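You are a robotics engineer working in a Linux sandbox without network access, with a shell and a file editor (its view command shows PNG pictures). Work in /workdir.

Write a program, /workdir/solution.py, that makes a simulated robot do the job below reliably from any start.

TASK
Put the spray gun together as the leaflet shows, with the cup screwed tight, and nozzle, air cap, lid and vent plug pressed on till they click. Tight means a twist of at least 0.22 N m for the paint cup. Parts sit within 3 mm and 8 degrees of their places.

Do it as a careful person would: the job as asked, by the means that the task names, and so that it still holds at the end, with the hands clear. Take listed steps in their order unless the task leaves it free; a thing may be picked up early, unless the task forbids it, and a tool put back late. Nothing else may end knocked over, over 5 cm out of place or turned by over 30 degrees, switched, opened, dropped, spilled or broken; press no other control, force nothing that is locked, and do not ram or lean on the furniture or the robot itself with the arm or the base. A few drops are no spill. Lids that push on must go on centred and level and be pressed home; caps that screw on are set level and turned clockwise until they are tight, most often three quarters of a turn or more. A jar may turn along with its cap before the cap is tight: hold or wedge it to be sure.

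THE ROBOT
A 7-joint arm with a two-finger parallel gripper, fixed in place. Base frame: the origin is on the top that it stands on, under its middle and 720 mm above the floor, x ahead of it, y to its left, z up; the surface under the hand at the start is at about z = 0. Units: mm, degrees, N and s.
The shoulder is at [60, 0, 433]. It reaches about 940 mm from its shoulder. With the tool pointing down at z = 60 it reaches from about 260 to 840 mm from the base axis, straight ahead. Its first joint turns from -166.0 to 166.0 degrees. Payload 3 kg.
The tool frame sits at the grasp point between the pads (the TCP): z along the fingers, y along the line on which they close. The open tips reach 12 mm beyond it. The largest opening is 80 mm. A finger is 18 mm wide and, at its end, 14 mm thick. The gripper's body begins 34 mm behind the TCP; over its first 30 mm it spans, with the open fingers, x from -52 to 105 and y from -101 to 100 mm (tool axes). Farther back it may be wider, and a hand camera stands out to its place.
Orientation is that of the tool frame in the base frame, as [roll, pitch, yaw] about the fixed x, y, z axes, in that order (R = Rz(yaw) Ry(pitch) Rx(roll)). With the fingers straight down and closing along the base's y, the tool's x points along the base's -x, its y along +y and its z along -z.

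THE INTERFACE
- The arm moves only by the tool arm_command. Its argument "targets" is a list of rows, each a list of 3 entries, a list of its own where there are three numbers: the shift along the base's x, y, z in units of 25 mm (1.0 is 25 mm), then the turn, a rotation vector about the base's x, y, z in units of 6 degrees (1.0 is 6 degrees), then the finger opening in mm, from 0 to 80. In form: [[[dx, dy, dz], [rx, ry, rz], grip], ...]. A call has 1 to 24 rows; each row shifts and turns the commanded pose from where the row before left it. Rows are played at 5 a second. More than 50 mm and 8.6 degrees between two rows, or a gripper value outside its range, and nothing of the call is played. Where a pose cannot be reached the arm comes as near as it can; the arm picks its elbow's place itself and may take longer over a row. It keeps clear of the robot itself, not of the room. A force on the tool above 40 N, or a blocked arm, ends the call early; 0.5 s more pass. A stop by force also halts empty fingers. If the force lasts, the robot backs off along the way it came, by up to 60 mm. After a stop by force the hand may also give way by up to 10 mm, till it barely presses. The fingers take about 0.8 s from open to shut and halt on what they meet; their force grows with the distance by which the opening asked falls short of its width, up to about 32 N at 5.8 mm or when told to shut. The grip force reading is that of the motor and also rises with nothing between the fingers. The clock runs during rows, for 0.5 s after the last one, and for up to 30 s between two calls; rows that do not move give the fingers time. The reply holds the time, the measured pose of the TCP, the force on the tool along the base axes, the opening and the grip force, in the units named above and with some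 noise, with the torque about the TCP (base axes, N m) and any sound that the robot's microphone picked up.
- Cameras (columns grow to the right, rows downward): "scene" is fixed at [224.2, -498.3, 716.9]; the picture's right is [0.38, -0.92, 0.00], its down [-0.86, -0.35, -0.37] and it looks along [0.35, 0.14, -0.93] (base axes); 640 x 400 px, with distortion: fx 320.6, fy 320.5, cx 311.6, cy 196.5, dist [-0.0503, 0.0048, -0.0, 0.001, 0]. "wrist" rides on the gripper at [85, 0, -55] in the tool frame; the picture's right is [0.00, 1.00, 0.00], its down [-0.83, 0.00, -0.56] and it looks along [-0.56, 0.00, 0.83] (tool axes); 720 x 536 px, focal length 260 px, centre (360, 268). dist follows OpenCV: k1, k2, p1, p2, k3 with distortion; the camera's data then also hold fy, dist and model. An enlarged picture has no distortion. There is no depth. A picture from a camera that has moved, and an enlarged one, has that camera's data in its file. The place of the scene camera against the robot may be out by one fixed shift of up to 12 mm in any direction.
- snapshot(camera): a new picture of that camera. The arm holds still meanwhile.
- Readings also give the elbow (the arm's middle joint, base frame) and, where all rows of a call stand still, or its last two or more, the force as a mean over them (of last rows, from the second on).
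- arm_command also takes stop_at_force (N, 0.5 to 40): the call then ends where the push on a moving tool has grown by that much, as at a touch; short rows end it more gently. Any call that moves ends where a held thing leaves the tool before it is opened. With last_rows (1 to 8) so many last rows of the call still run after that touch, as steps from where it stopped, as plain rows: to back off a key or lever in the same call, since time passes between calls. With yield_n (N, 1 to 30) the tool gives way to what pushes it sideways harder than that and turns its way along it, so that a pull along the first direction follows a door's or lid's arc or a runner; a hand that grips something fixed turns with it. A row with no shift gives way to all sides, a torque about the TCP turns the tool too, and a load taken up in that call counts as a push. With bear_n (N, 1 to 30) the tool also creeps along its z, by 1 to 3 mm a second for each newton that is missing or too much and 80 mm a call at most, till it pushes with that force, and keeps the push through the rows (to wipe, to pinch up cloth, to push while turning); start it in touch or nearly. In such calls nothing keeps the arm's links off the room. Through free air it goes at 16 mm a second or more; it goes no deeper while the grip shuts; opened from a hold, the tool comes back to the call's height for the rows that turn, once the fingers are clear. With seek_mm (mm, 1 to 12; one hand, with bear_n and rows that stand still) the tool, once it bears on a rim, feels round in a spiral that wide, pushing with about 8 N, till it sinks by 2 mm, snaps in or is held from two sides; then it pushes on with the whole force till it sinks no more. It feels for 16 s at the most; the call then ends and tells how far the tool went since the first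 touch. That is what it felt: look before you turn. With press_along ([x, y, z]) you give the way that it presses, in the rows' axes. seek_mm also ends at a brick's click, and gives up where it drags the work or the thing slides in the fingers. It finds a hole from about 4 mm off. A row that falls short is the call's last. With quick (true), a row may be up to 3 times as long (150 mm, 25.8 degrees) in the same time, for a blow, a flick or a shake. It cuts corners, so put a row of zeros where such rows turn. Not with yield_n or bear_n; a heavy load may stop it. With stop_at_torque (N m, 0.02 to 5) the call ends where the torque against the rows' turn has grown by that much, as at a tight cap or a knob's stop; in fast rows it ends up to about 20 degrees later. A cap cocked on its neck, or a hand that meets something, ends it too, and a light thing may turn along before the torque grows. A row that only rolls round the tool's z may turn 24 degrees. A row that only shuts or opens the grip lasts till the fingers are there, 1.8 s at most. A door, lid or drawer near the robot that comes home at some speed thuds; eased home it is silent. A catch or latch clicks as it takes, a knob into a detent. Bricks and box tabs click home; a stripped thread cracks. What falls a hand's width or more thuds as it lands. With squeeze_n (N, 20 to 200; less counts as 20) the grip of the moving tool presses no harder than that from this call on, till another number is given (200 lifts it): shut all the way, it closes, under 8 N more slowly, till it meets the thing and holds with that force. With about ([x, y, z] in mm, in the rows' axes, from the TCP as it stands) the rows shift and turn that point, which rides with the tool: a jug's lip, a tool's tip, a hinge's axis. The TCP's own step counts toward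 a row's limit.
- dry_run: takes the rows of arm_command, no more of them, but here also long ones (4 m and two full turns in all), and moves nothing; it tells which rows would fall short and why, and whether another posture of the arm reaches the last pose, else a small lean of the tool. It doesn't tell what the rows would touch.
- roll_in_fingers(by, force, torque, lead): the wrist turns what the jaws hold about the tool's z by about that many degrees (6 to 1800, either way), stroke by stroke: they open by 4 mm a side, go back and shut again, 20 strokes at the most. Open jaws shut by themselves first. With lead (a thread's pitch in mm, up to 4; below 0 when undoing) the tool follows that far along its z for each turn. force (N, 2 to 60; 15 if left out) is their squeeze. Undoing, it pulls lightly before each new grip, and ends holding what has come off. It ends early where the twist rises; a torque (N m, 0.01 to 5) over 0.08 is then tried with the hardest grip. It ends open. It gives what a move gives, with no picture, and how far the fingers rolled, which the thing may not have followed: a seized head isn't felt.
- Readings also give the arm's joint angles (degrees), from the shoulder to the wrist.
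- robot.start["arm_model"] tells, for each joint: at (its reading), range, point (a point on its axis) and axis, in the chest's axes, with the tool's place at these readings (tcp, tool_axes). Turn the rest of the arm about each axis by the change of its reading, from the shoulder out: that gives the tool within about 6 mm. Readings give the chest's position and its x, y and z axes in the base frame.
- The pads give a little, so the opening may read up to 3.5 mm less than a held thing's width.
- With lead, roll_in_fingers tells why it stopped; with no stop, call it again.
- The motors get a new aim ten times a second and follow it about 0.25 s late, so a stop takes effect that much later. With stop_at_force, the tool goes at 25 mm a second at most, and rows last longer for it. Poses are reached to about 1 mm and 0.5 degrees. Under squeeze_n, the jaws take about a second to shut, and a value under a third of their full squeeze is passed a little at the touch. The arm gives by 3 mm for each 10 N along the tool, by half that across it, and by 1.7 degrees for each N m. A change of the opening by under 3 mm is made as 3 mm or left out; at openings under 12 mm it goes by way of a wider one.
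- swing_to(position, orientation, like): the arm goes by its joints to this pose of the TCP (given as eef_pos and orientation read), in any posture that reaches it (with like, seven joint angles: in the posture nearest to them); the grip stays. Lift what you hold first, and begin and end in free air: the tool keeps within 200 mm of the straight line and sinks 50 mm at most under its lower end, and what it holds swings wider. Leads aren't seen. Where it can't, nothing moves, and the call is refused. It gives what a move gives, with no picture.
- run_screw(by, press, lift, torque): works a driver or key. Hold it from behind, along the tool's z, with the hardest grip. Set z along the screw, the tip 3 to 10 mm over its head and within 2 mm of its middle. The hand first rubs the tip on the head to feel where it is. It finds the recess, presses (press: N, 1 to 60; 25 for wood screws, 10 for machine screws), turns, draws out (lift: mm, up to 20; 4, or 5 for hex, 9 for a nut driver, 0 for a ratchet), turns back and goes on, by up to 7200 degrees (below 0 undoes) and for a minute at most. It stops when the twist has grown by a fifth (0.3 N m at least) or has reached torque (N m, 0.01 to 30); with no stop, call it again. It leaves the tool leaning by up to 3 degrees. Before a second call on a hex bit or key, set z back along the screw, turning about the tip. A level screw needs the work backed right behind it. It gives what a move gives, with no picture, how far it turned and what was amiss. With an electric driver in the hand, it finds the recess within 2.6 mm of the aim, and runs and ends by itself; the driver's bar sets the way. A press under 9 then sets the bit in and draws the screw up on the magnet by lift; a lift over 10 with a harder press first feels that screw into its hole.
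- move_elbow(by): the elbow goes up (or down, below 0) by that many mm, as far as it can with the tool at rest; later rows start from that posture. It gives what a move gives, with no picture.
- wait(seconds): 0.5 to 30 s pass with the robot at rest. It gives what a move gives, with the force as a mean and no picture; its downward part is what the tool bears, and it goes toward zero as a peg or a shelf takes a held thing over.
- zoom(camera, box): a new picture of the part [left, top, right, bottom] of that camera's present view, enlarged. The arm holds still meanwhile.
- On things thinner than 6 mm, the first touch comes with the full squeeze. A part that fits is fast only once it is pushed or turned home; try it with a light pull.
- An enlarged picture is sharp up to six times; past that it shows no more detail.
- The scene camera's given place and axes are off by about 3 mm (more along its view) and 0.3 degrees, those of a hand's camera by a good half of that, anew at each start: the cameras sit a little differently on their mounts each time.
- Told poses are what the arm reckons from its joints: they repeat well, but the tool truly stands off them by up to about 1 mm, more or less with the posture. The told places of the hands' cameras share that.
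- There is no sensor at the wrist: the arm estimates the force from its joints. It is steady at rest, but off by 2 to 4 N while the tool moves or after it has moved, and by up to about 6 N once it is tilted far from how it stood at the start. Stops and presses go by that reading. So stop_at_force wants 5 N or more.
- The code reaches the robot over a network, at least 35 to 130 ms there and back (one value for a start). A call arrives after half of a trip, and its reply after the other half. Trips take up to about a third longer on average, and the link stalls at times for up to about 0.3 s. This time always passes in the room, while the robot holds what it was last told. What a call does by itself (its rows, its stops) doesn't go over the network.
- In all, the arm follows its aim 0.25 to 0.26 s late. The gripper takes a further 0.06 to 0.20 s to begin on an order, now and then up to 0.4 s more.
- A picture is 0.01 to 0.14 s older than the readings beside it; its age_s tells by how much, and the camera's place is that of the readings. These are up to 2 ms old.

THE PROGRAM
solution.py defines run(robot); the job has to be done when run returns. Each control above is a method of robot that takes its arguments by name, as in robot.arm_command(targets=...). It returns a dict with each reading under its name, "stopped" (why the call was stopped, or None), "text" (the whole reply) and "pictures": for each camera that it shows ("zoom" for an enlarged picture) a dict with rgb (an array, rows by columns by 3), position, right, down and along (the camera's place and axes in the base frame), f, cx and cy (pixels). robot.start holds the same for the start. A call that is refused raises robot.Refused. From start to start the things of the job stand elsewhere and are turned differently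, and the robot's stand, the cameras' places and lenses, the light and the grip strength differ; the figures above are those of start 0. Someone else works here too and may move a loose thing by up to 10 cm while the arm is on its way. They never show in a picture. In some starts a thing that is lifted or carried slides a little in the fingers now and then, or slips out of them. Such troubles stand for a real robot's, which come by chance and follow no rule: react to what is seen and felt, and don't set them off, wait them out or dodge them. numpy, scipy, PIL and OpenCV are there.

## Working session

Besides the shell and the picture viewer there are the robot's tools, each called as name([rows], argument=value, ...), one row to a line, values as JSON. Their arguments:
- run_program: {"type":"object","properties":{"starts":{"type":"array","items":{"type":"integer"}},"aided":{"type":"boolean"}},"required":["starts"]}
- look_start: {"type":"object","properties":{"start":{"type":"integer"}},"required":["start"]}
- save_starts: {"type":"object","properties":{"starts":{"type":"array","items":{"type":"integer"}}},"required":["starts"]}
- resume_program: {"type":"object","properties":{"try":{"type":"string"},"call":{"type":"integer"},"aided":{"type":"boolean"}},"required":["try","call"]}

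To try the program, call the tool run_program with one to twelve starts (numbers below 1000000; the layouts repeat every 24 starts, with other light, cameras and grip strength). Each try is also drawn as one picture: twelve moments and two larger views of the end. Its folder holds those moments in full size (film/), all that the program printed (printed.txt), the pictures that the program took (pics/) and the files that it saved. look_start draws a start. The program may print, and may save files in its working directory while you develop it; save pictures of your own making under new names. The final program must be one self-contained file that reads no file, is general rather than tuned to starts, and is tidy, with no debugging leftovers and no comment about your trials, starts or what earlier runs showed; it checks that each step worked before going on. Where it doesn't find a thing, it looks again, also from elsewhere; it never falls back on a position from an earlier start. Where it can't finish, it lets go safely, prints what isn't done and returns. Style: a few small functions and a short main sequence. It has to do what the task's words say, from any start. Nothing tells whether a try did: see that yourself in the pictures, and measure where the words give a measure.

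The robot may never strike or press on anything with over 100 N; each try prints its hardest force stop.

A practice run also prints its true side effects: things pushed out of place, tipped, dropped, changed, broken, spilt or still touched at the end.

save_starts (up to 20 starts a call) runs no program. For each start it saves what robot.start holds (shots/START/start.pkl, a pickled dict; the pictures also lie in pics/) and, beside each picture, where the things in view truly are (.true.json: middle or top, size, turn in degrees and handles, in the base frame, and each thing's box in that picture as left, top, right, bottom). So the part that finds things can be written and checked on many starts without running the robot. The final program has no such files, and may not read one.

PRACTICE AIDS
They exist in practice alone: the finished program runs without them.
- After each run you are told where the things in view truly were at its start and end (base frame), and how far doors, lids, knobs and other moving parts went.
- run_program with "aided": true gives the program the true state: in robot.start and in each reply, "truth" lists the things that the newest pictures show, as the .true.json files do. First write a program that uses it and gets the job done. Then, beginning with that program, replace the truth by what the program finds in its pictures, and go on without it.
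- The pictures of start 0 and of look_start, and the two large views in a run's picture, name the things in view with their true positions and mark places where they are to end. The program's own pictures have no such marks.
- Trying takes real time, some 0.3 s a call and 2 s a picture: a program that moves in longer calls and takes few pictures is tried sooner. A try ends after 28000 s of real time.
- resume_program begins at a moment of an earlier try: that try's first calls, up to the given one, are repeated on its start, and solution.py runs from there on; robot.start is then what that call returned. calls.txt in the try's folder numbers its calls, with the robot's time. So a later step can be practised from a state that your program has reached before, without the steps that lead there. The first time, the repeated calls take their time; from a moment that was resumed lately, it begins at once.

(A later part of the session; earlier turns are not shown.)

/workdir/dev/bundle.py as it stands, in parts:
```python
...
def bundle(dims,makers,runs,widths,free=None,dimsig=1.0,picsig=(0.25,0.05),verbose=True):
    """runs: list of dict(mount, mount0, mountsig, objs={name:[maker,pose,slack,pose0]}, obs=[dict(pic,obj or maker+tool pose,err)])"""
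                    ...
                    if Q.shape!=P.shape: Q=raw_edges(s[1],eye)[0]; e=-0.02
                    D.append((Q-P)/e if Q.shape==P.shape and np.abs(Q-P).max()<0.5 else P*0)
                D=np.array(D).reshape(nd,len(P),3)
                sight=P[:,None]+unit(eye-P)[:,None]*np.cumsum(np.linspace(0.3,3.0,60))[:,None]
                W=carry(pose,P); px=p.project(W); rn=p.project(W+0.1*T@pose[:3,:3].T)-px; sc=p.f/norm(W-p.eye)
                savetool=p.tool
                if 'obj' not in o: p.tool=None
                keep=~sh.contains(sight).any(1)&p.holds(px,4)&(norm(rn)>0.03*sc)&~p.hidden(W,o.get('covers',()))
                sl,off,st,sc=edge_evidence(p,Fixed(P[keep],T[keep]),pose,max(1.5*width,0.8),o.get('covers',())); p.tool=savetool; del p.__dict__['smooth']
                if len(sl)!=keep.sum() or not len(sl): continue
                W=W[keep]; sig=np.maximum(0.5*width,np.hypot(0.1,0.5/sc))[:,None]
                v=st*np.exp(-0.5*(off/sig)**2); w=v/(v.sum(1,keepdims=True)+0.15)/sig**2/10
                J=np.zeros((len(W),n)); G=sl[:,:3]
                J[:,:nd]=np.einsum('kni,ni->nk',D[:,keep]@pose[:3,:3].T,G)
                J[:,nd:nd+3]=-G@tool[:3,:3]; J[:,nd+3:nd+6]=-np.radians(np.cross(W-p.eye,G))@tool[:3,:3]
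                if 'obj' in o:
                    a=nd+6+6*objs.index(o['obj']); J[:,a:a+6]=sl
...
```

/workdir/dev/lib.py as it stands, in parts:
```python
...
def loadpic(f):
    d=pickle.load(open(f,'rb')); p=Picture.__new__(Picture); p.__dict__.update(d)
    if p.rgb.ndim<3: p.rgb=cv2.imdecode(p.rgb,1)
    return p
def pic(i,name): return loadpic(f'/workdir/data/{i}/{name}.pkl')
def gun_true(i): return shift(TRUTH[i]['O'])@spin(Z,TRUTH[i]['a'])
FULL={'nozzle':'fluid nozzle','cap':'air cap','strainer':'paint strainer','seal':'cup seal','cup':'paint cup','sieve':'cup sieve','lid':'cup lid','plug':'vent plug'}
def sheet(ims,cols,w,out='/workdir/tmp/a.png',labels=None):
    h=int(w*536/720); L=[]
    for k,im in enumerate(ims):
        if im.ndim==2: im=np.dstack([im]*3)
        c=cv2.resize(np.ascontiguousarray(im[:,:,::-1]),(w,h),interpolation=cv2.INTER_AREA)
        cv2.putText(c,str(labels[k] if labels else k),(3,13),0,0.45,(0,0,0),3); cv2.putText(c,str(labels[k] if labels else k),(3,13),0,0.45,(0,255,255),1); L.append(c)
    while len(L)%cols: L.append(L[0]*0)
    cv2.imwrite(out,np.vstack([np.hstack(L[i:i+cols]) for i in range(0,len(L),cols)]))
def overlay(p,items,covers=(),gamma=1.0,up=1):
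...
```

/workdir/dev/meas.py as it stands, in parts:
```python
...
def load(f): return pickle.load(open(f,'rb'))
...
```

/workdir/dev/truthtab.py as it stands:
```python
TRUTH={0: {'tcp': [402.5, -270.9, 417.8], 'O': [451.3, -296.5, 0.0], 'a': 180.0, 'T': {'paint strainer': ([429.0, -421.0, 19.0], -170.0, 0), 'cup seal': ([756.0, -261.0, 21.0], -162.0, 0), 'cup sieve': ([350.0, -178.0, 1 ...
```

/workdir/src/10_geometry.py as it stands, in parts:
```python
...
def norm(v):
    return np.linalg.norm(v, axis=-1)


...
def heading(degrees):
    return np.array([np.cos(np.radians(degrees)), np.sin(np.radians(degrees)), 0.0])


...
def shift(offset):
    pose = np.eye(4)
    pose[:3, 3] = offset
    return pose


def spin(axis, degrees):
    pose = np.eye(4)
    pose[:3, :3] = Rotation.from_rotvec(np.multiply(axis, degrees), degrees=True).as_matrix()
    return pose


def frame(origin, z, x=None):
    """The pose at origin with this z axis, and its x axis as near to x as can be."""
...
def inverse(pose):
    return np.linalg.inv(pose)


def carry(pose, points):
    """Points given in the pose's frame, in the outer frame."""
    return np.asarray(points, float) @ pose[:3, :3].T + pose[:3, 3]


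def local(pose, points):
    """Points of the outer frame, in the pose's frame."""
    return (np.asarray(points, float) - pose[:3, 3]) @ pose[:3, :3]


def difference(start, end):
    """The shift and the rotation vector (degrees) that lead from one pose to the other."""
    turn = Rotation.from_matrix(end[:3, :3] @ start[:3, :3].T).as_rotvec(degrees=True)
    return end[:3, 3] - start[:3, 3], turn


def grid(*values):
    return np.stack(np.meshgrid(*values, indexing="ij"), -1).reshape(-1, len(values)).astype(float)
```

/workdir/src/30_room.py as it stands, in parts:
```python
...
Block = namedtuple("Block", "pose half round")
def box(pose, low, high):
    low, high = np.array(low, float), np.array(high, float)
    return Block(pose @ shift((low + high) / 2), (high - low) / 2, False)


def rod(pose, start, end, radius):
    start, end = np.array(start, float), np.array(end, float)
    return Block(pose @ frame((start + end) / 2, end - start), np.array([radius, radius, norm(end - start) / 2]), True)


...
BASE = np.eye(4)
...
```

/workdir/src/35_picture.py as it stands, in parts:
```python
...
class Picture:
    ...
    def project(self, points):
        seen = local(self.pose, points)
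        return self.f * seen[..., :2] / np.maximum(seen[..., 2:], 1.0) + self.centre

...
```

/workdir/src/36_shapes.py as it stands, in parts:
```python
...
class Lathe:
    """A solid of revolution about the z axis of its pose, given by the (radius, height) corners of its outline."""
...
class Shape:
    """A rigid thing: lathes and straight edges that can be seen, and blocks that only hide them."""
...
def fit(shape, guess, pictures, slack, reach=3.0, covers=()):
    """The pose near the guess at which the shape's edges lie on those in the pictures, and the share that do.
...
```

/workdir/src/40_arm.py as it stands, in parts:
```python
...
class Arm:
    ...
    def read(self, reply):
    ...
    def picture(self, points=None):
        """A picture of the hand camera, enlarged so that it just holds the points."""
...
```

View /workdir/tmp/b.png

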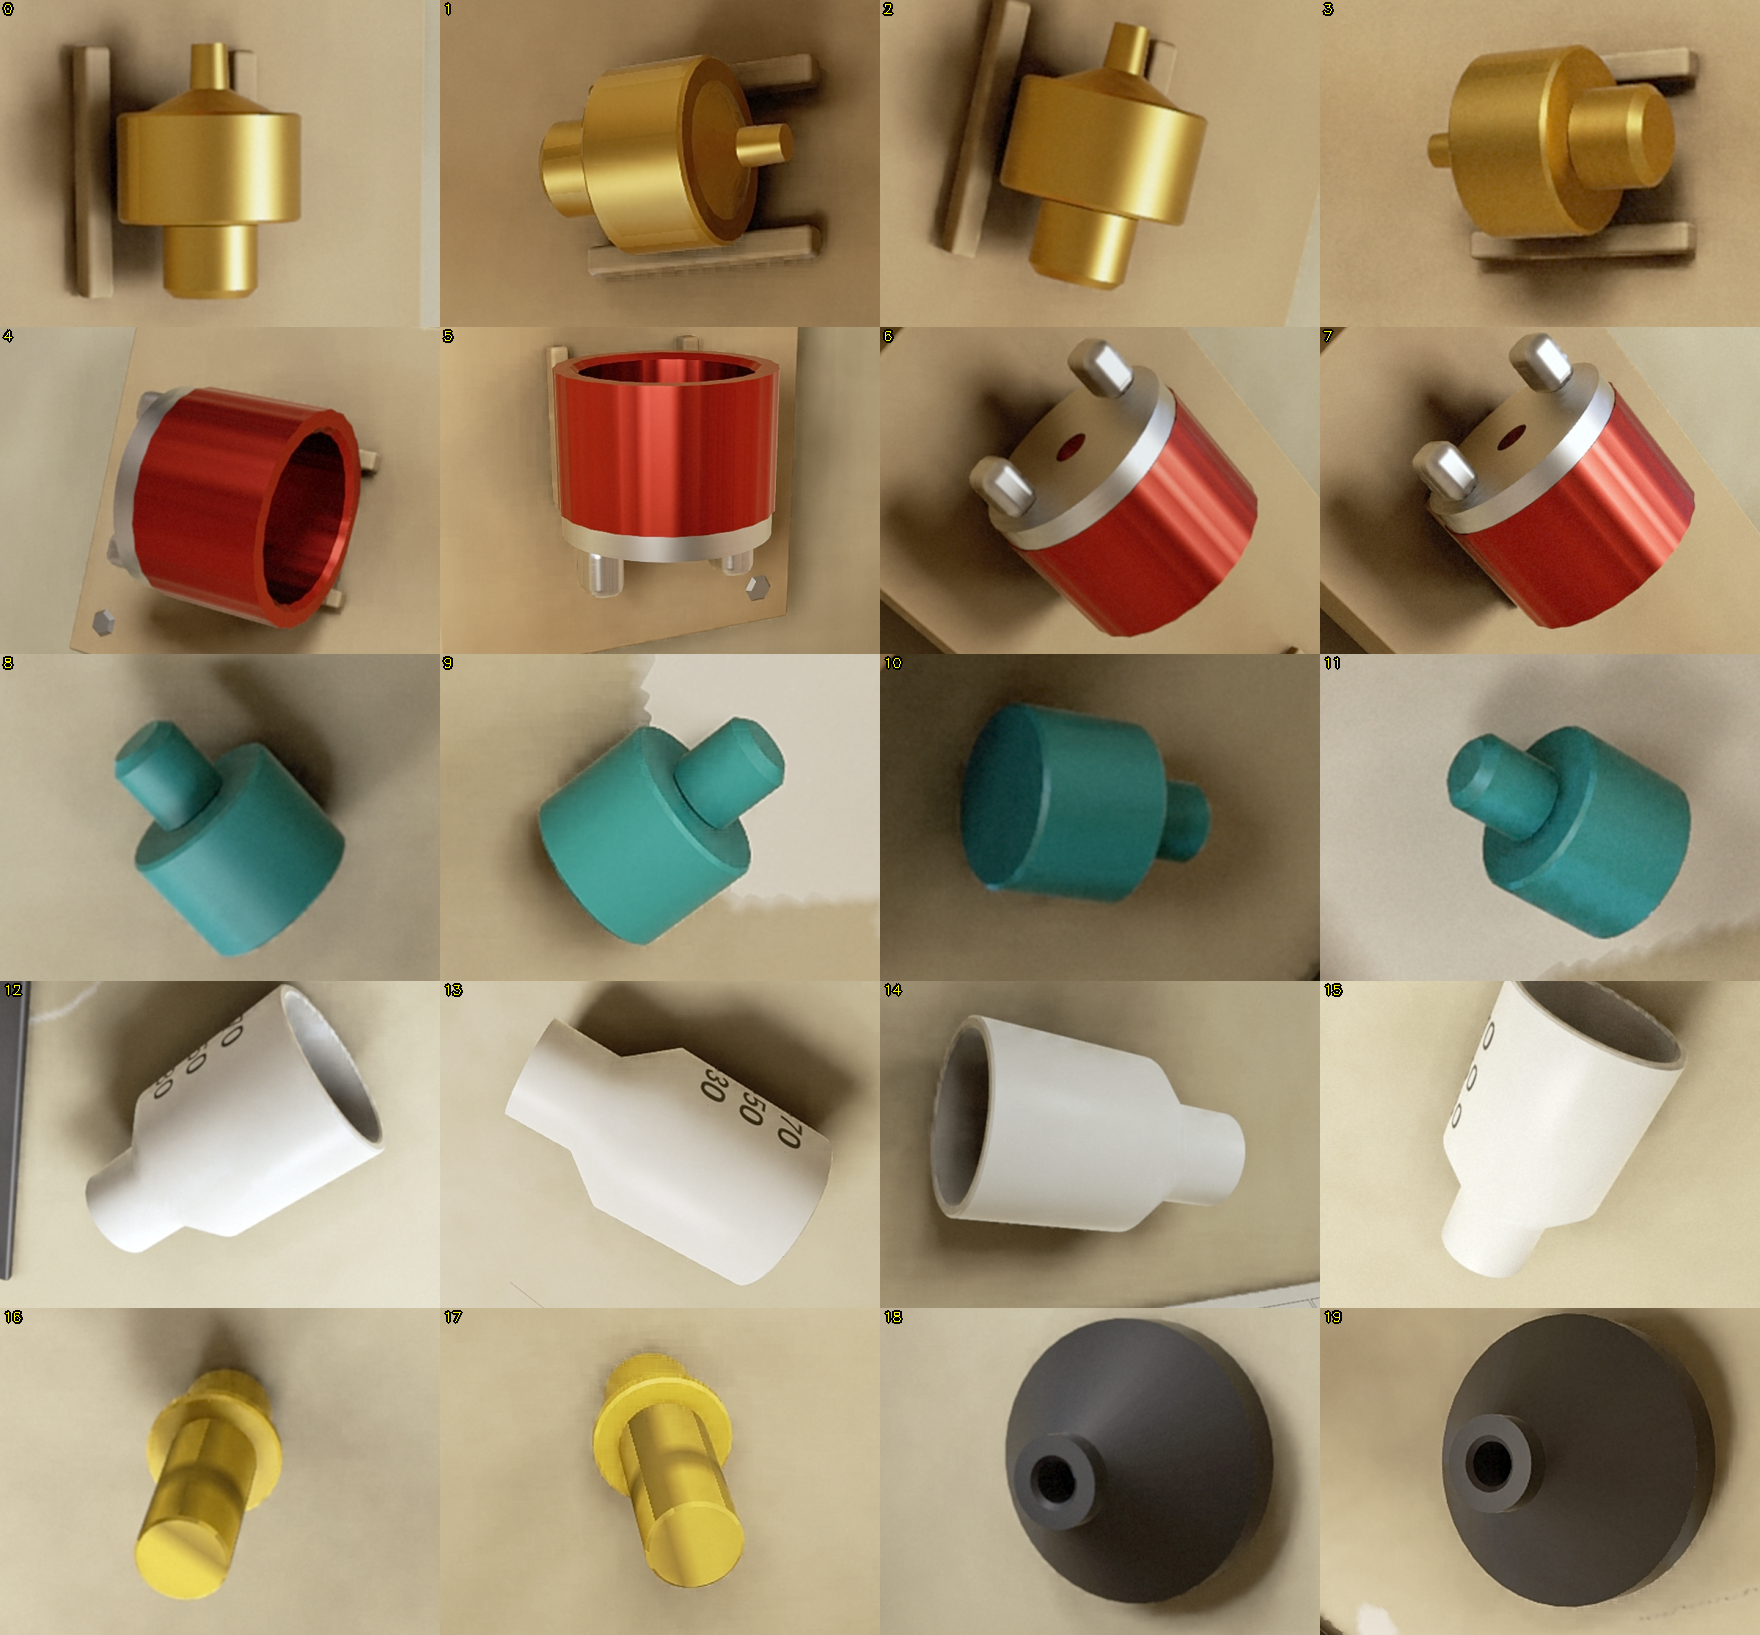

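```bash
cd /workdir; export OMP_NUM_THREADS=1 OPENBLAS_NUM_THREADS=1
cat > src/37_models.py <<'E'
# ---------------------------------------------------------------- the gun and the finger pads

# The gun's frame: origin on the table under the inlet, x along the barrel to the nose, z up.
BARREL = frame((0, 0, 125), X, Y)
GUN = Shape(
    [Lathe([(0, -97.5), (6.9, -97.5), (7.9, -96.5), (7.9, -77.5), (10.8, -77.5), (11.8, -76.5), (11.8, 30.7),
            (17.3, 30.7), (17.3, 37.5), (13.45, 37.5), (13.45, 44.9), (12.45, 45.9), (6.3, 45.9), (5.25, 44.9),
            (5.25, 37.8), (0, 37.8)], BARREL),
     Lathe([(0, 125), (13.75, 125), (13.75, 146.3), (9.4, 146.3), (9.4, 158.6), (7.9, 160.1), (6.1, 160.1),
            (6.1, 140), (0, 140)])],
    blocks=[rod(BASE, (23.5, 0, 125), (29.5, 0, 125), 21.5), rod(BASE, (-47, 0, 125), (-47, -26, 125), 7.5),
            box(BASE, (-92, -3.5, 150), (-58, 3.5, 162)), box(BASE, (-68, -3.5, 135), (-58, 3.5, 162)),
            box(BASE, (-72, -11, 60), (-42, 11, 118))])

# The edges of one dark finger pad that the hand camera sees, with y from the pad's face.
PAD_EDGES = np.array([[(8.77, 1.2, 9.3), (8.77, 7.5, 9.3)], [(8.77, 1, -5.64), (8.77, 7.5, -5.64)],
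                      [(-8.77, 0.7, -5.64), (-8.77, 7, -5.64)], [(8.77, 9.29, 8), (8.77, 9.29, -4)],
                      [(7, 8.17, -5.64), (-6, 8.17, -5.64)], [(-8.77, -0.05, -4.5), (-8.77, -0.05, 0)]])


def mount_from_pads(picture):
    """The true place of the camera on the tool, from a picture of the two pads, and how well they fit."""
    pad = PAD_EDGES + [0, picture.opening / 2, 0]
    tool, picture.tool = picture.tool, None
    seen, share = fit(Shape(lines=np.vstack([pad, pad * [1, -1, 1]])), tool, [picture], (3, 3, 3, 0.17, 0.17, 0.17), 7)
    picture.tool = tool
    return inverse(seen) @ picture.pose, share


E
cat > tmp/m1.py <<'E'
exec(open('/workdir/dev/lib.py').read())
M={}
for i in range(24):
    out=[]
    for k in range(3):
        p=pic(i,f'fing{k}'); m0=inverse(p.tool)@p.pose; m,s=mount_from_pads(p); out.append((s,m))
    best=max(out,key=lambda o:o[0])[1]; M[i]=best
    ps=[pic(i,f'gun{k}') for k in range(3)]
    for p in ps: p.pose=p.tool@best
    G,s=fit(GUN,gun_true(i),ps,(5,5,3,.1,.1,3),4)
    each=[fit(GUN,G,[p],(5,5,5,.1,.1,3),1.5)[0] for p in ps]
    print(i,np.array([o[0] for o in out]),best[:3,3]-m0[:3,3],'spread %.2f'%np.ptp([o[1][:3,3] for o in out],axis=0).max(),'gun %.2f'%s,np.concatenate(difference(gun_true(i),G)),'each',np.array([norm(carry(e,(0,0,160))-carry(G,(0,0,160))) for e in each]))
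    M[i]=(best,G)
pickle.dump(M,open('/workdir/data/mounts.pkl','wb'))
E
python3 tmp/m1.py
cat >> dev/lib.py <<'E'
if os.path.exists('/workdir/data/mounts.pkl'): MOUNTS=pickle.load(open('/workdir/data/mounts.pkl','rb'))
def cpic(i,name):
    p=pic(i,name); p.pose=p.tool@MOUNTS[i][0]; return p
E
```

```text
0 [0.85 0.88 0.9 ] [ 1.45  0.83 -1.98] spread 0.07 gun 0.50 [-0.56 -1.78 -0.55 -0.01 -0.04  0.14] each [1.17 1.03 1.01]
1 [0.93 0.94 0.92] [ 1.28 -1.13  0.6 ] spread 0.04 gun 0.61 [ 2.   -1.1  -1.3   0.09 -0.05  0.26] each [1.67 1.48 1.31]
2 [0.9  0.95 0.9 ] [-0.4   0.63  1.26] spread 0.05 gun 0.57 [ 1.1  -1.31  0.06  0.08 -0.08  0.07] each [0.76 0.93 0.59]
3 [0.95 0.91 0.87] [-2.36 -0.81  1.47] spread 0.03 gun 0.66 [-0.55  1.35  1.38  0.02 -0.    0.  ] each [1.01 1.03 1.06]
4 [0.88 0.94 0.92] [ 1.57 -0.76 -1.63] spread 0.06 gun 0.51 [-1.04 -0.58  0.65  0.03 -0.19  0.3 ] each [1.42 0.59 1.33]
5 [0.84 0.92 0.9 ] [ 0.77  0.14 -0.72] spread 0.08 gun 0.66 [ 1.43 -0.19  0.16 -0.01  0.04 -0.04] each [0.67 0.49 0.72]
6 [0.93 0.89 0.89] [-0.51  0.96 -1.32] spread 0.03 gun 0.59 [-0.79  0.76  0.26 -0.02 -0.09  0.  ] each [0.43 0.45 0.94]
7 [0.82 0.93 0.94] [-2.17 -0.34 -0.68] spread 0.04 gun 0.66 [ 1.7  -0.05  0.77 -0.06  0.01 -0.02] each [1.04 0.73 0.38]
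8 [0.89 0.89 0.83] [ 2.01 -1.52 -1.37] spread 0.10 gun 0.46 [ 0.54  1.94 -0.82 -0.02  0.    0.25] each [1.4  1.26 1.66]
9 [0.78 0.9  0.9 ] [-2.99 -0.65  3.78] spread 0.02 gun 0.59 [ 1.2  -0.54  0.66 -0.09  0.05  0.08] each [1.02 0.88 0.81]
10 [0.88 0.94 0.95] [ 0.6   1.61 -2.49] spread 0.05 gun 0.67 [-0.42 -1.67 -0.67 -0.04 -0.05 -0.04] each [0.95 1.38 1.4 ]
11 [0.93 0.94 0.95] [ 1.14  0.46 -1.22] spread 0.05 gun 0.53 [-0.06  0.31 -0.5  -0.01  0.1  -0.11] each [1.01 0.28 0.74]
12 [0.87 0.9  0.9 ] [-2.1  -1.1  -0.56] spread 0.05 gun 0.65 [-0.82 -2.41  1.31 -0.1   0.09 -0.08] each [0.65 1.08 0.84]
13 [0.94 0.9  0.89] [-1.33  0.31 -0.73] spread 0.06 gun 0.54 [ 0.74  0.14 -0.26  0.01 -0.04 -0.12] each [1.88 1.39 1.65]
14 [0.93 0.91 0.89] [-0.18 -1.85 -0.9 ] spread 0.05 gun 0.69 [-0.57  1.14  0.22 -0.03  0.01 -0.05] each [0.41 0.36 0.23]
15 [0.91 0.95 0.9 ] [-0.14 -2.32  0.11] spread 0.03 gun 0.65 [ 1.46  1.84 -0.8   0.   -0.02  0.15] each [0.67 1.5  1.12]
16 [0.91 0.95 0.93] [-0.81 -0.22  1.83] spread 0.02 gun 0.49 [ 1.56 -0.19  0.18  0.14 -0.05  0.3 ] each [0.96 0.41 1.17]
17 [0.81 0.93 0.85] [-0.33  0.71 -2.04] spread 0.06 gun 0.60 [0.92 1.13 0.47 0.02 0.12 0.33] each [0.22 0.55 0.95]
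18 [0.86 0.92 0.89] [ 0.07 -0.72 -2.1 ] spread 0.03 gun 0.53 [ 0.95 -0.83 -1.25  0.09 -0.05 -0.1 ] each [1.45 1.12 1.17]
19 [0.92 0.96 0.92] [-0.47  2.08 -2.55] spread 0.04 gun 0.50 [-0.39  0.63  0.8  -0.01  0.01 -0.12] each [0.78 0.49 1.22]
20 [0.88 0.89 0.9 ] [-1.37 -2.42  2.56] spread 0.06 gun 0.51 [ 0.62  2.29  0.33  0.04 -0.08 -0.14] each [1.17 0.4  0.53]
21 [0.95 0.88 0.93] [-0.    1.44  1.27] spread 0.05 gun 0.65 [0.79 1.93 0.32 0.01 0.   0.06] each [0.59 0.1  0.59]
22 [0.9  0.95 0.92] [ 1.39 -0.08 -1.7 ] spread 0.03 gun 0.56 [ 0.3  -0.89 -0.56  0.07  0.02  0.16] each [1.31 1.31 1.45]
23 [0.9  0.92 0.89] [ 2.92  1.83 -4.08] spread 0.03 gun 0.65 [ 1.34  1.53 -0.7   0.   -0.03 -0.08] each [1.45 1.49 1.75]
```

```bash
cd /workdir; export OMP_NUM_THREADS=1 OPENBLAS_NUM_THREADS=1
cat > tmp/b2.py <<'E'
exec(open('/workdir/dev/bundle.py').read())
def P(d): return type('d',(),d)
DEF={
'nozzle':(dict(r0=4.9,c=1,h1=8,r1=9.5,c1=.4,h2=19,r2=7.5,h3=21.5,r3=2,r4=1.8,h4=26),lambda g:[(0,0),(g.r0-g.c,0),(g.r0,g.c),(g.r0,g.h1),(g.r1,g.h1),(g.r1,g.h2),(g.r2,g.h2),(g.r3,g.h3),(g.r4,g.h4),(0,g.h4)],26),
'cap':(dict(ri=13.8,c=1,r=17,h1=23,r2=16.8,h2=27,rh=2.5),lambda g:[(g.ri,23),(g.ri,g.c),(g.ri+g.c,0),(g.r,0),(g.r,g.h1),(g.r2,g.h2),(g.rh,g.h2),(g.rh,23)],35),
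'strainer':(dict(r0=5.6,h1=10,rf=8.5,h2=12,r1=5.5,h3=38),lambda g:[(0,0),(g.r0,0),(g.r0,g.h1),(g.rf,g.h1),(g.rf,g.h2),(g.r1,g.h2),(g.r1,g.h3),(0,g.h3)],38),
'seal':(dict(ri=10,ro=14,h=5),lambda g:[(g.ri,g.h),(g.ri,0),(g.ro,0),(g.ro,g.h)],5),
'cup':(dict(ri=10.5,rn=14,h1=20,r=24.5,h2=33,h3=82,rw=22.5),lambda g:[(g.ri,20),(g.ri,0),(g.rn,0),(g.rn,g.h1),(g.r,g.h2),(g.r,g.h3),(g.rw,g.h3),(g.rw,34)],82),
'sieve':(dict(r0=15,r1=20,h1=18,rf=24,h2=20,r2=19,r3=14,h3=2,rs=4.5,h4=32),lambda g:[(0,0),(g.r0,0),(g.r1,g.h1),(g.rf,g.h1),(g.rf,g.h2),(g.r2,g.h2),(g.r3,g.h3),(g.rs,g.h3),(g.rs,g.h4),(0,g.h4)],32),
'lid':(dict(r=28.2,h1=10,rb=8.5,h2=30,h3=36,rh=3.75,c=1),lambda g:[(25,8),(25,0),(g.r,0),(g.r,g.h1),(g.rb,g.h2),(g.rb,g.h3),(g.rh+g.c,g.h3),(g.rh,g.h3-g.c),(g.rh,28)],36),
'plug':(dict(r0=3.6,c=1,h1=8,r=8,h2=20),lambda g:[(0,0),(g.r0-g.c,0),(g.r0,g.c),(g.r0,g.h1),(g.r,g.h1),(g.r,g.h2),(0,g.h2)],20)}
ims=[]
for n in sys.argv[1:]:
    dims,prof,L=DEF[n]; horns=[box(BASE,(-3.3,s*13-3.3,26),(3.3,s*13+3.3,35.5)) for s in(-1,1)] if n=='cap' else []
    mk=lambda d:Shape([Lathe(np.array(prof(P(d)))-[0,L/2])],blocks=[Block(shift((0,0,-L/2))@b.pose,b.half,False) for b in horns]); sh=mk(dims); runs=[]; offs=[]
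    for i in range(0,24):
        if not all(os.path.exists(f'/workdir/data/{i}/{n}{k}.pkl') for k in(0,1)) or (n,i)==('seal',7): continue
        ps=[cpic(i,f'{n}{k}') for k in (0,1)]; c,yaw,tilt=TRUTH[i]['T'][FULL[n]]
        cands=[frame(c,Z)] if tilt<45 else [frame(c,heading(yaw+a),Z) for a in (0,90,180,270)]
        cov=[Block(MOUNTS[i][1]@b.pose,b.half,False) for b in [box(BASE,(-100,-18,107),(47,18,162)),box(BASE,(-95,-13,0),(-40,13,120))]]
        res=[fit(sh,g,ps,(2,2,1,1,1,2),2.5,cov) for g in cands]; k=int(np.argmax([r[1] for r in res])); offs.append(k)
        if res[k][1]<0.25: print('skip',i,res[k][1]); continue
        runs.append(dict(mount=MOUNTS[i][0],mount0=MOUNTS[i][0],mountsig=[.05]*3+[.1]*3,objs={n:[n,res[k][0],(1,1,.5,.5,.5,1),cands[k]]},obs=[dict(pic=p,obj=n,covers=cov) for p in ps]))
    print(n,offs)
    bundle(dims,{n:mk},runs,[1,.8,.6,.5,.4,.3,.3],verbose=False,dimsig=0.6)
    D=np.array([np.concatenate(difference(r['objs'][n][3],r['objs'][n][1])) for r in runs]); print(' mean',D.mean(0),'sd',D.std(0),'share',np.mean([o.get('share',0) for r in runs for o in r['obs']]).round(2))
    for r in runs[2:4]: ims.append(overlay(r['obs'][1]['pic'],[(mk(dims),r['objs'][n][1])],gamma=0.7))
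sheet(ims,4,480,out=f'/workdir/tmp/p_{sys.argv[1]}.png')
E
python3 tmp/b2.py nozzle cap strainer seal > tmp/o1 2>&1 & python3 tmp/b2.py cup sieve lid plug > tmp/o2 2>&1; wait; cat tmp/o1 tmp/o2
python3 -c "
import cv2,numpy as np
cv2.imwrite('/workdir/tmp/a.png',np.vstack([cv2.imread('/workdir/tmp/p_%s.png'%n) for n in ('nozzle','cup')]))"
```

```text
nozzle [3, 3, 3, 3, 3, 3, 3, 3, 3, 3, 3, 3, 3, 3, 3, 3, 3, 3, 3, 3, 3, 3, 3, 3]
{'r0': (4.99, 0.02), 'c': (0.97, 0.03), 'h1': (7.77, 0.03), 'r1': (9.35, 0.02), 'c1': (0.4, 0.6), 'h2': (18.64, 0.03), 'r2': (6.91, 0.07), 'h3': (21.23, 0.04), 'r3': (2.05, 0.05), 'r4': (1.76, 0.04), 'h4': (25.74, 0.04)}
 mean [ 0.37  0.06 -0.19  0.    0.01 -0.03] sd [0.57 0.59 0.23 0.1  0.17 0.13] share 0.78
cap [2, 2, 2, 2, 2, 2, 2, 2, 2, 2, 2, 2, 2, 2, 2, 2, 2, 2, 2, 2, 2, 2, 2, 2]
{'ri': (13.62, 0.04), 'c': (1.01, 0.02), 'r': (17.18, 0.01), 'h1': (22.05, 0.02), 'r2': (16.91, 0.03), 'h2': (26.08, 0.02), 'rh': (2.83, 0.06)}
 mean [ 0.15  0.01  0.05  0.02  0.   -0.01] sd [0.62 0.57 0.2  0.1  0.12 0.12] share 0.86
strainer [0, 0, 0, 0, 0, 0, 0, 0, 0, 0, 0, 0, 0, 0, 0, 0, 0, 0, 0, 0, 0, 0, 0, 0]
Traceback (most recent call last):
  File "/workdir/tmp/b2.py", line 25, in <module>
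    bundle(dims,{n:mk},runs,[1,.8,.6,.5,.4,.3,.3],verbose=False,dimsig=0.6)
    ~~~~~~^^^^^^^^^^^^^^^^^^^^^^^^^^^^^^^^^^^^^^^^^^^^^^^^^^^^^^^^^^^^^^^^^
  File "<string>", line 46, in bundle
KeyError: 'smooth'
cup [2, 2, 2, 2, 2, 2, 2, 2, 2, 2, 2, 2, 2, 2, 2, 2, 2, 2, 2, 2, 2, 2, 2, 2]
{'ri': (10.92, 0.07), 'rn': (14.59, 0.02), 'h1': (20.18, 0.05), 'r': (25.1, 0.01), 'h2': (32.89, 0.04), 'h3': (81.89, 0.04), 'rw': (22.79, 0.05)}
 mean [ 0.18 -0.01  0.04  0.02 -0.04  0.06] sd [0.67 0.68 0.32 0.17 0.16 0.29] share 0.71
sieve [0, 0, 0, 0, 0, 0, 0, 0, 0, 0, 0, 0, 0, 0, 0, 0, 0, 0, 0, 0, 0, 0, 0, 0]
{'r0': (15.85, 0.05), 'r1': (19.44, 0.01), 'h1': (20.17, 0.12), 'rf': (24.79, 0.01), 'h2': (20.17, 0.12), 'r2': (19.45, 0.01), 'r3': (14.76, 0.02), 'h3': (2.39, 0.14), 'rs': (4.51, 0.01), 'h4': (31.83, 0.12)}
 mean [ 0.4   0.03 -0.05  0.02 -0.02 -0.  ] sd [0.61 0.54 0.31 0.11 0.11 0.  ] share 0.86
lid [0, 0, 0, 0, 0, 0, 0, 0, 0, 0, 0, 0, 0, 0, 0, 0, 0, 0, 0, 0, 0, 0, 0, 0]
{'r': (28.41, 0.02), 'h1': (10.03, 0.06), 'rb': (8.53, 0.01), 'h2': (31.24, 0.09), 'h3': (36.18, 0.06), 'rh': (3.87, 0.02), 'c': (1.04, 0.02)}
 mean [ 0.25 -0.06  0.06  0.02  0.   -0.  ] sd [0.6  0.54 0.34 0.11 0.1  0.  ] share 0.83
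plug [2, 2, 1, 2, 2, 2, 2, 2, 2, 3, 2, 2, 2, 2, 2, 2, 1, 2, 2, 2, 2, 1, 2, 2]
{'r0': (3.56, 0.02), 'c': (0.96, 0.03), 'h1': (8.04, 0.03), 'r': (7.84, 0.01), 'h2': (19.82, 0.03)}
 mean [ 0.06  0.    0.02  0.02 -0.07  0.02] sd [0.69 0.8  0.31 0.18 0.16 0.29] share 0.81[ WARN:0@0.006] global loadsave.cpp:275 findDecoder imread_('/workdir/tmp/p_nozzle.png'): can't open/read file: check file path/integrity
Traceback (most recent call last):
  File "<string>", line 3, in <module>
    cv2.imwrite('/workdir/tmp/a.png',np.vstack([cv2.imread('/workdir/tmp/p_%s.png'%n) for n in ('nozzle','cup')]))
                                     ~~~~~~~~~^^^^^^^^^^^^^^^^^^^^^^^^^^^^^^^^^^^^^^^^^^^^^^^^^^^^^^^^^^^^^^^^^^^
ValueError: all the input arrays must have same number of dimensions, but the array at index 0 has 2 dimension(s) and the array at index 1 has 3 dimension(s)
```

View /workdir/tmp/a.png

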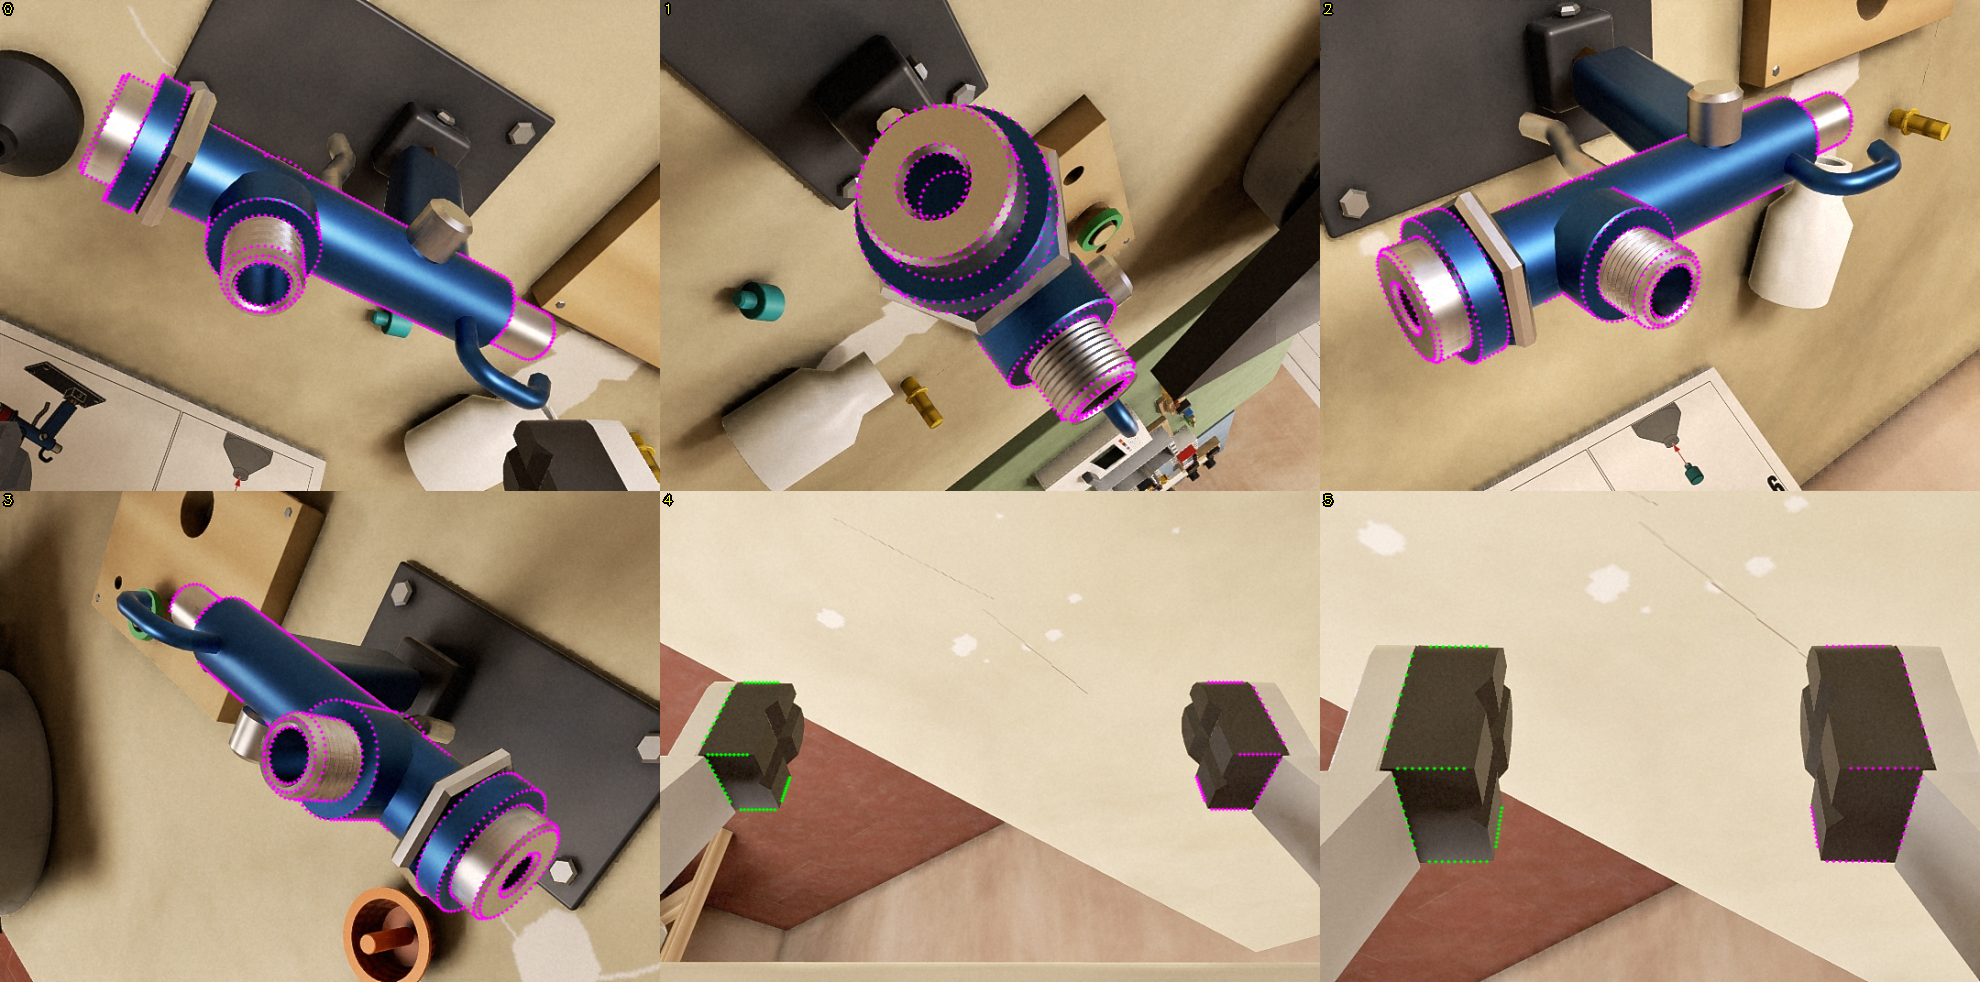

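```bash
cd /workdir; export OMP_NUM_THREADS=1 OPENBLAS_NUM_THREADS=1
sed -i "s/del p.__dict__\['smooth'\]/p.__dict__.pop('smooth',None)/" dev/bundle.py
python3 tmp/b2.py strainer seal; python3 -c "
import cv2,numpy as np
cv2.imwrite('/workdir/tmp/a.png',np.vstack([cv2.imread('/workdir/tmp/p_%s.png'%n) for n in ('strainer','cup')]))"
```

```text
strainer [0, 0, 0, 0, 0, 0, 0, 0, 0, 0, 0, 0, 0, 0, 0, 0, 0, 0, 0, 0, 0, 0, 0, 0]
{'r0': (5.78, 0.04), 'h1': (12.17, 0.14), 'rf': (8.53, 0.01), 'h2': (12.86, 0.12), 'r1': (5.46, 0.01), 'h3': (36.97, 0.12)}
 mean [0.08 0.15 0.12 0.03 0.02 0.  ] sd [0.62 0.66 0.31 0.08 0.1  0.  ] share 0.77
seal [0, 0, 0, 0, 0, 0, 0, 0, 0, 0, 0, 0, 0, 0, 0, 0, 0, 0, 0, 0, 0, 0, 0]
{'ri': (9.92, 0.01), 'ro': (14.53, 0.01), 'h': (4.22, 0.05)}
 mean [ 0.26  0.04  0.01 -0.03  0.01 -0.  ] sd [0.63 0.77 0.23 0.11 0.09 0.  ] share 0.83
```

View /workdir/tmp/a.png

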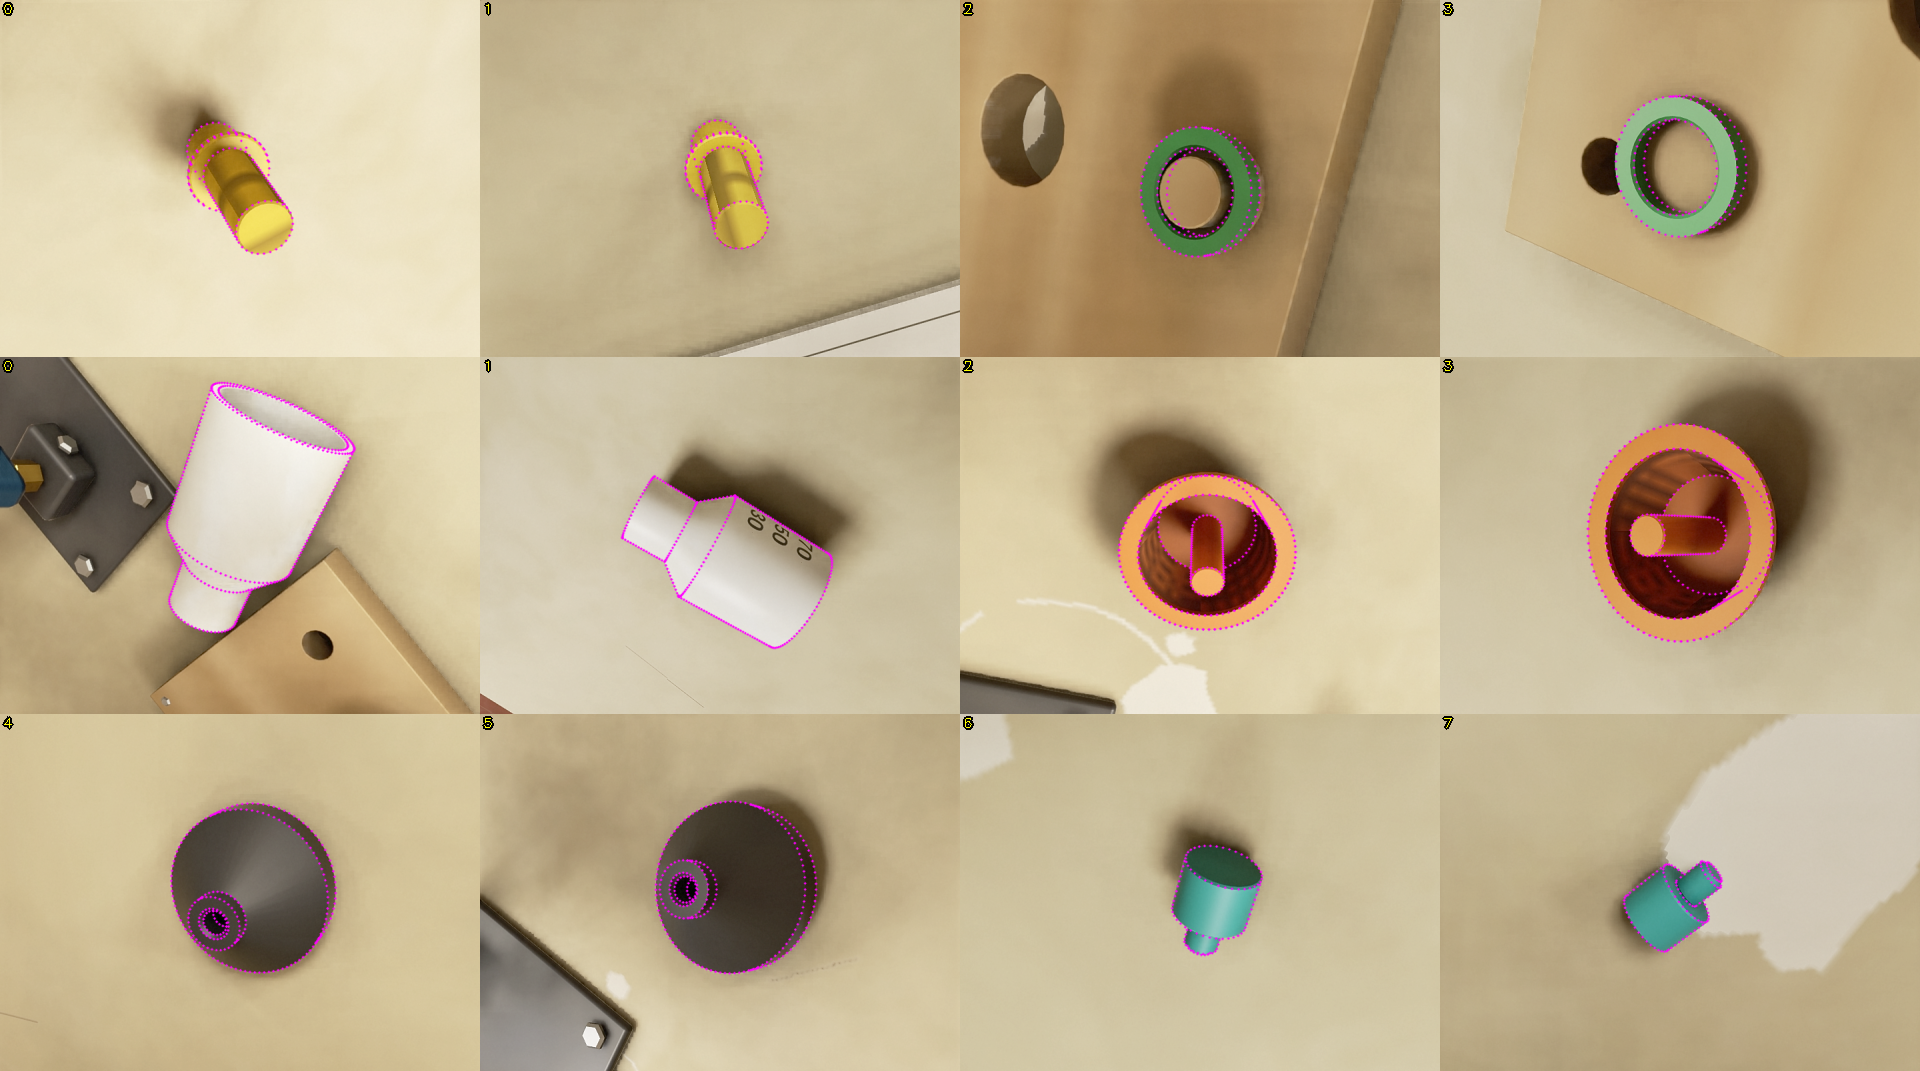

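```bash
cd /workdir; export OMP_NUM_THREADS=1 OPENBLAS_NUM_THREADS=1
cat >> dev/lib.py <<'E'
def wire(p,blocks,im=None,col=(255,0,255),gamma=0.8):
    if im is None: im=(255*(p.rgb/255.)**gamma).astype(np.uint8).copy()
    for b in blocks:
        if b.round:
            a=np.linspace(0,2*np.pi,25); L=[np.column_stack([np.cos(a),np.sin(a),0*a+s])*b.half for s in(-1,1)]
        else:
            C=grid([-1,1],[-1,1],[-1,1]); L=[np.array([c,d])*b.half for c in C for d in C if (c!=d).sum()==1 and c.sum()<d.sum()]
        for l in L:
            W=carry(b.pose,l)
            if local(p.pose,W)[:,2].min()>5: cv2.polylines(im,[(p.project(W)*16).astype(np.int32)],False,col,1,cv2.LINE_AA,4)
    return im
E
cat > src/38_bench.py <<'E'
# ---------------------------------------------------------------- the bench round the gun

def gun_blocks(gun):
    blocks = [rod(gun @ BARREL, (0, 0, start), (0, 0, end), radius) for start, end, radius in
              ((-98, 30, 12), (23.5, 30, 21.5), (30, 37.5, 17.4), (37.5, 46, 13.5))]
    return blocks + [
        rod(gun, (0, 0, 125), (0, 0, 146.3), 14), rod(gun, (0, 0, 146), (0, 0, 160), 9.5),
        rod(gun, (-47, 0, 125), (-47, -26, 125), 8), box(gun, (-94, -4, 135), (-57, 4, 163)),
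        box(gun @ shift((-56, 0, 120)) @ spin(Y, 14), (-14, -11, -92), (14, 11, 0)),
        box(gun, (-38, -5, 50), (-17, 5, 115)), box(gun, (-96, -19, 0), (-60, 16, 34))]


def fixture_blocks(gun):
    """The gun's foot plate, the jig with its peg and the tray with its rails."""
    blocks = [box(gun, (-123, -40, 0), (37, 40, 5)), box(gun, (-350, -80, 0), (-190, 40, 18)),
              rod(gun, (-270, -55, 18), (-270, -55, 26), 13), rod(gun, (-270, -55, 26), (-270, -55, 36), 8),
              box(gun, (175, -55, 0), (325, 15, 18))]
    blocks += [rod(gun, (x, y, 5), (x, y, 9), 6) for x in (-110, 24) for y in (-27, 27)]
    return blocks + [box(gun, (200, -31, 18), (230, -9, 21)), box(gun, (270, -35, 18), (310, -5, 21))]


E
cat > tmp/v1.py <<'E'
exec(open('/workdir/dev/lib.py').read())
R='/workdir/runs/012_start53/'
m,s=mount_from_pads(loadpic(R+'fing0.pkl')); ps=[loadpic(R+f'gun{k}.pkl') for k in range(10)]
for p in ps: p.pose=p.tool@m
G,s=fit(GUN,gun_true(5),ps,(5,5,3,.1,.1,3),4)
ims=[wire(ps[k],gun_blocks(G)+fixture_blocks(G)) for k in (5,7,9)]
for i,n in [(0,'nozzle0'),(0,'cap0'),(3,'cap1'),(4,'seal1'),(3,'seal0'),(7,'seal1')]:
    G=MOUNTS[i][1]; ims.append(wire(cpic(i,n),fixture_blocks(G)))
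sheet(ims,3,660)
E
python3 tmp/v1.py
```

```text
(no output)
```

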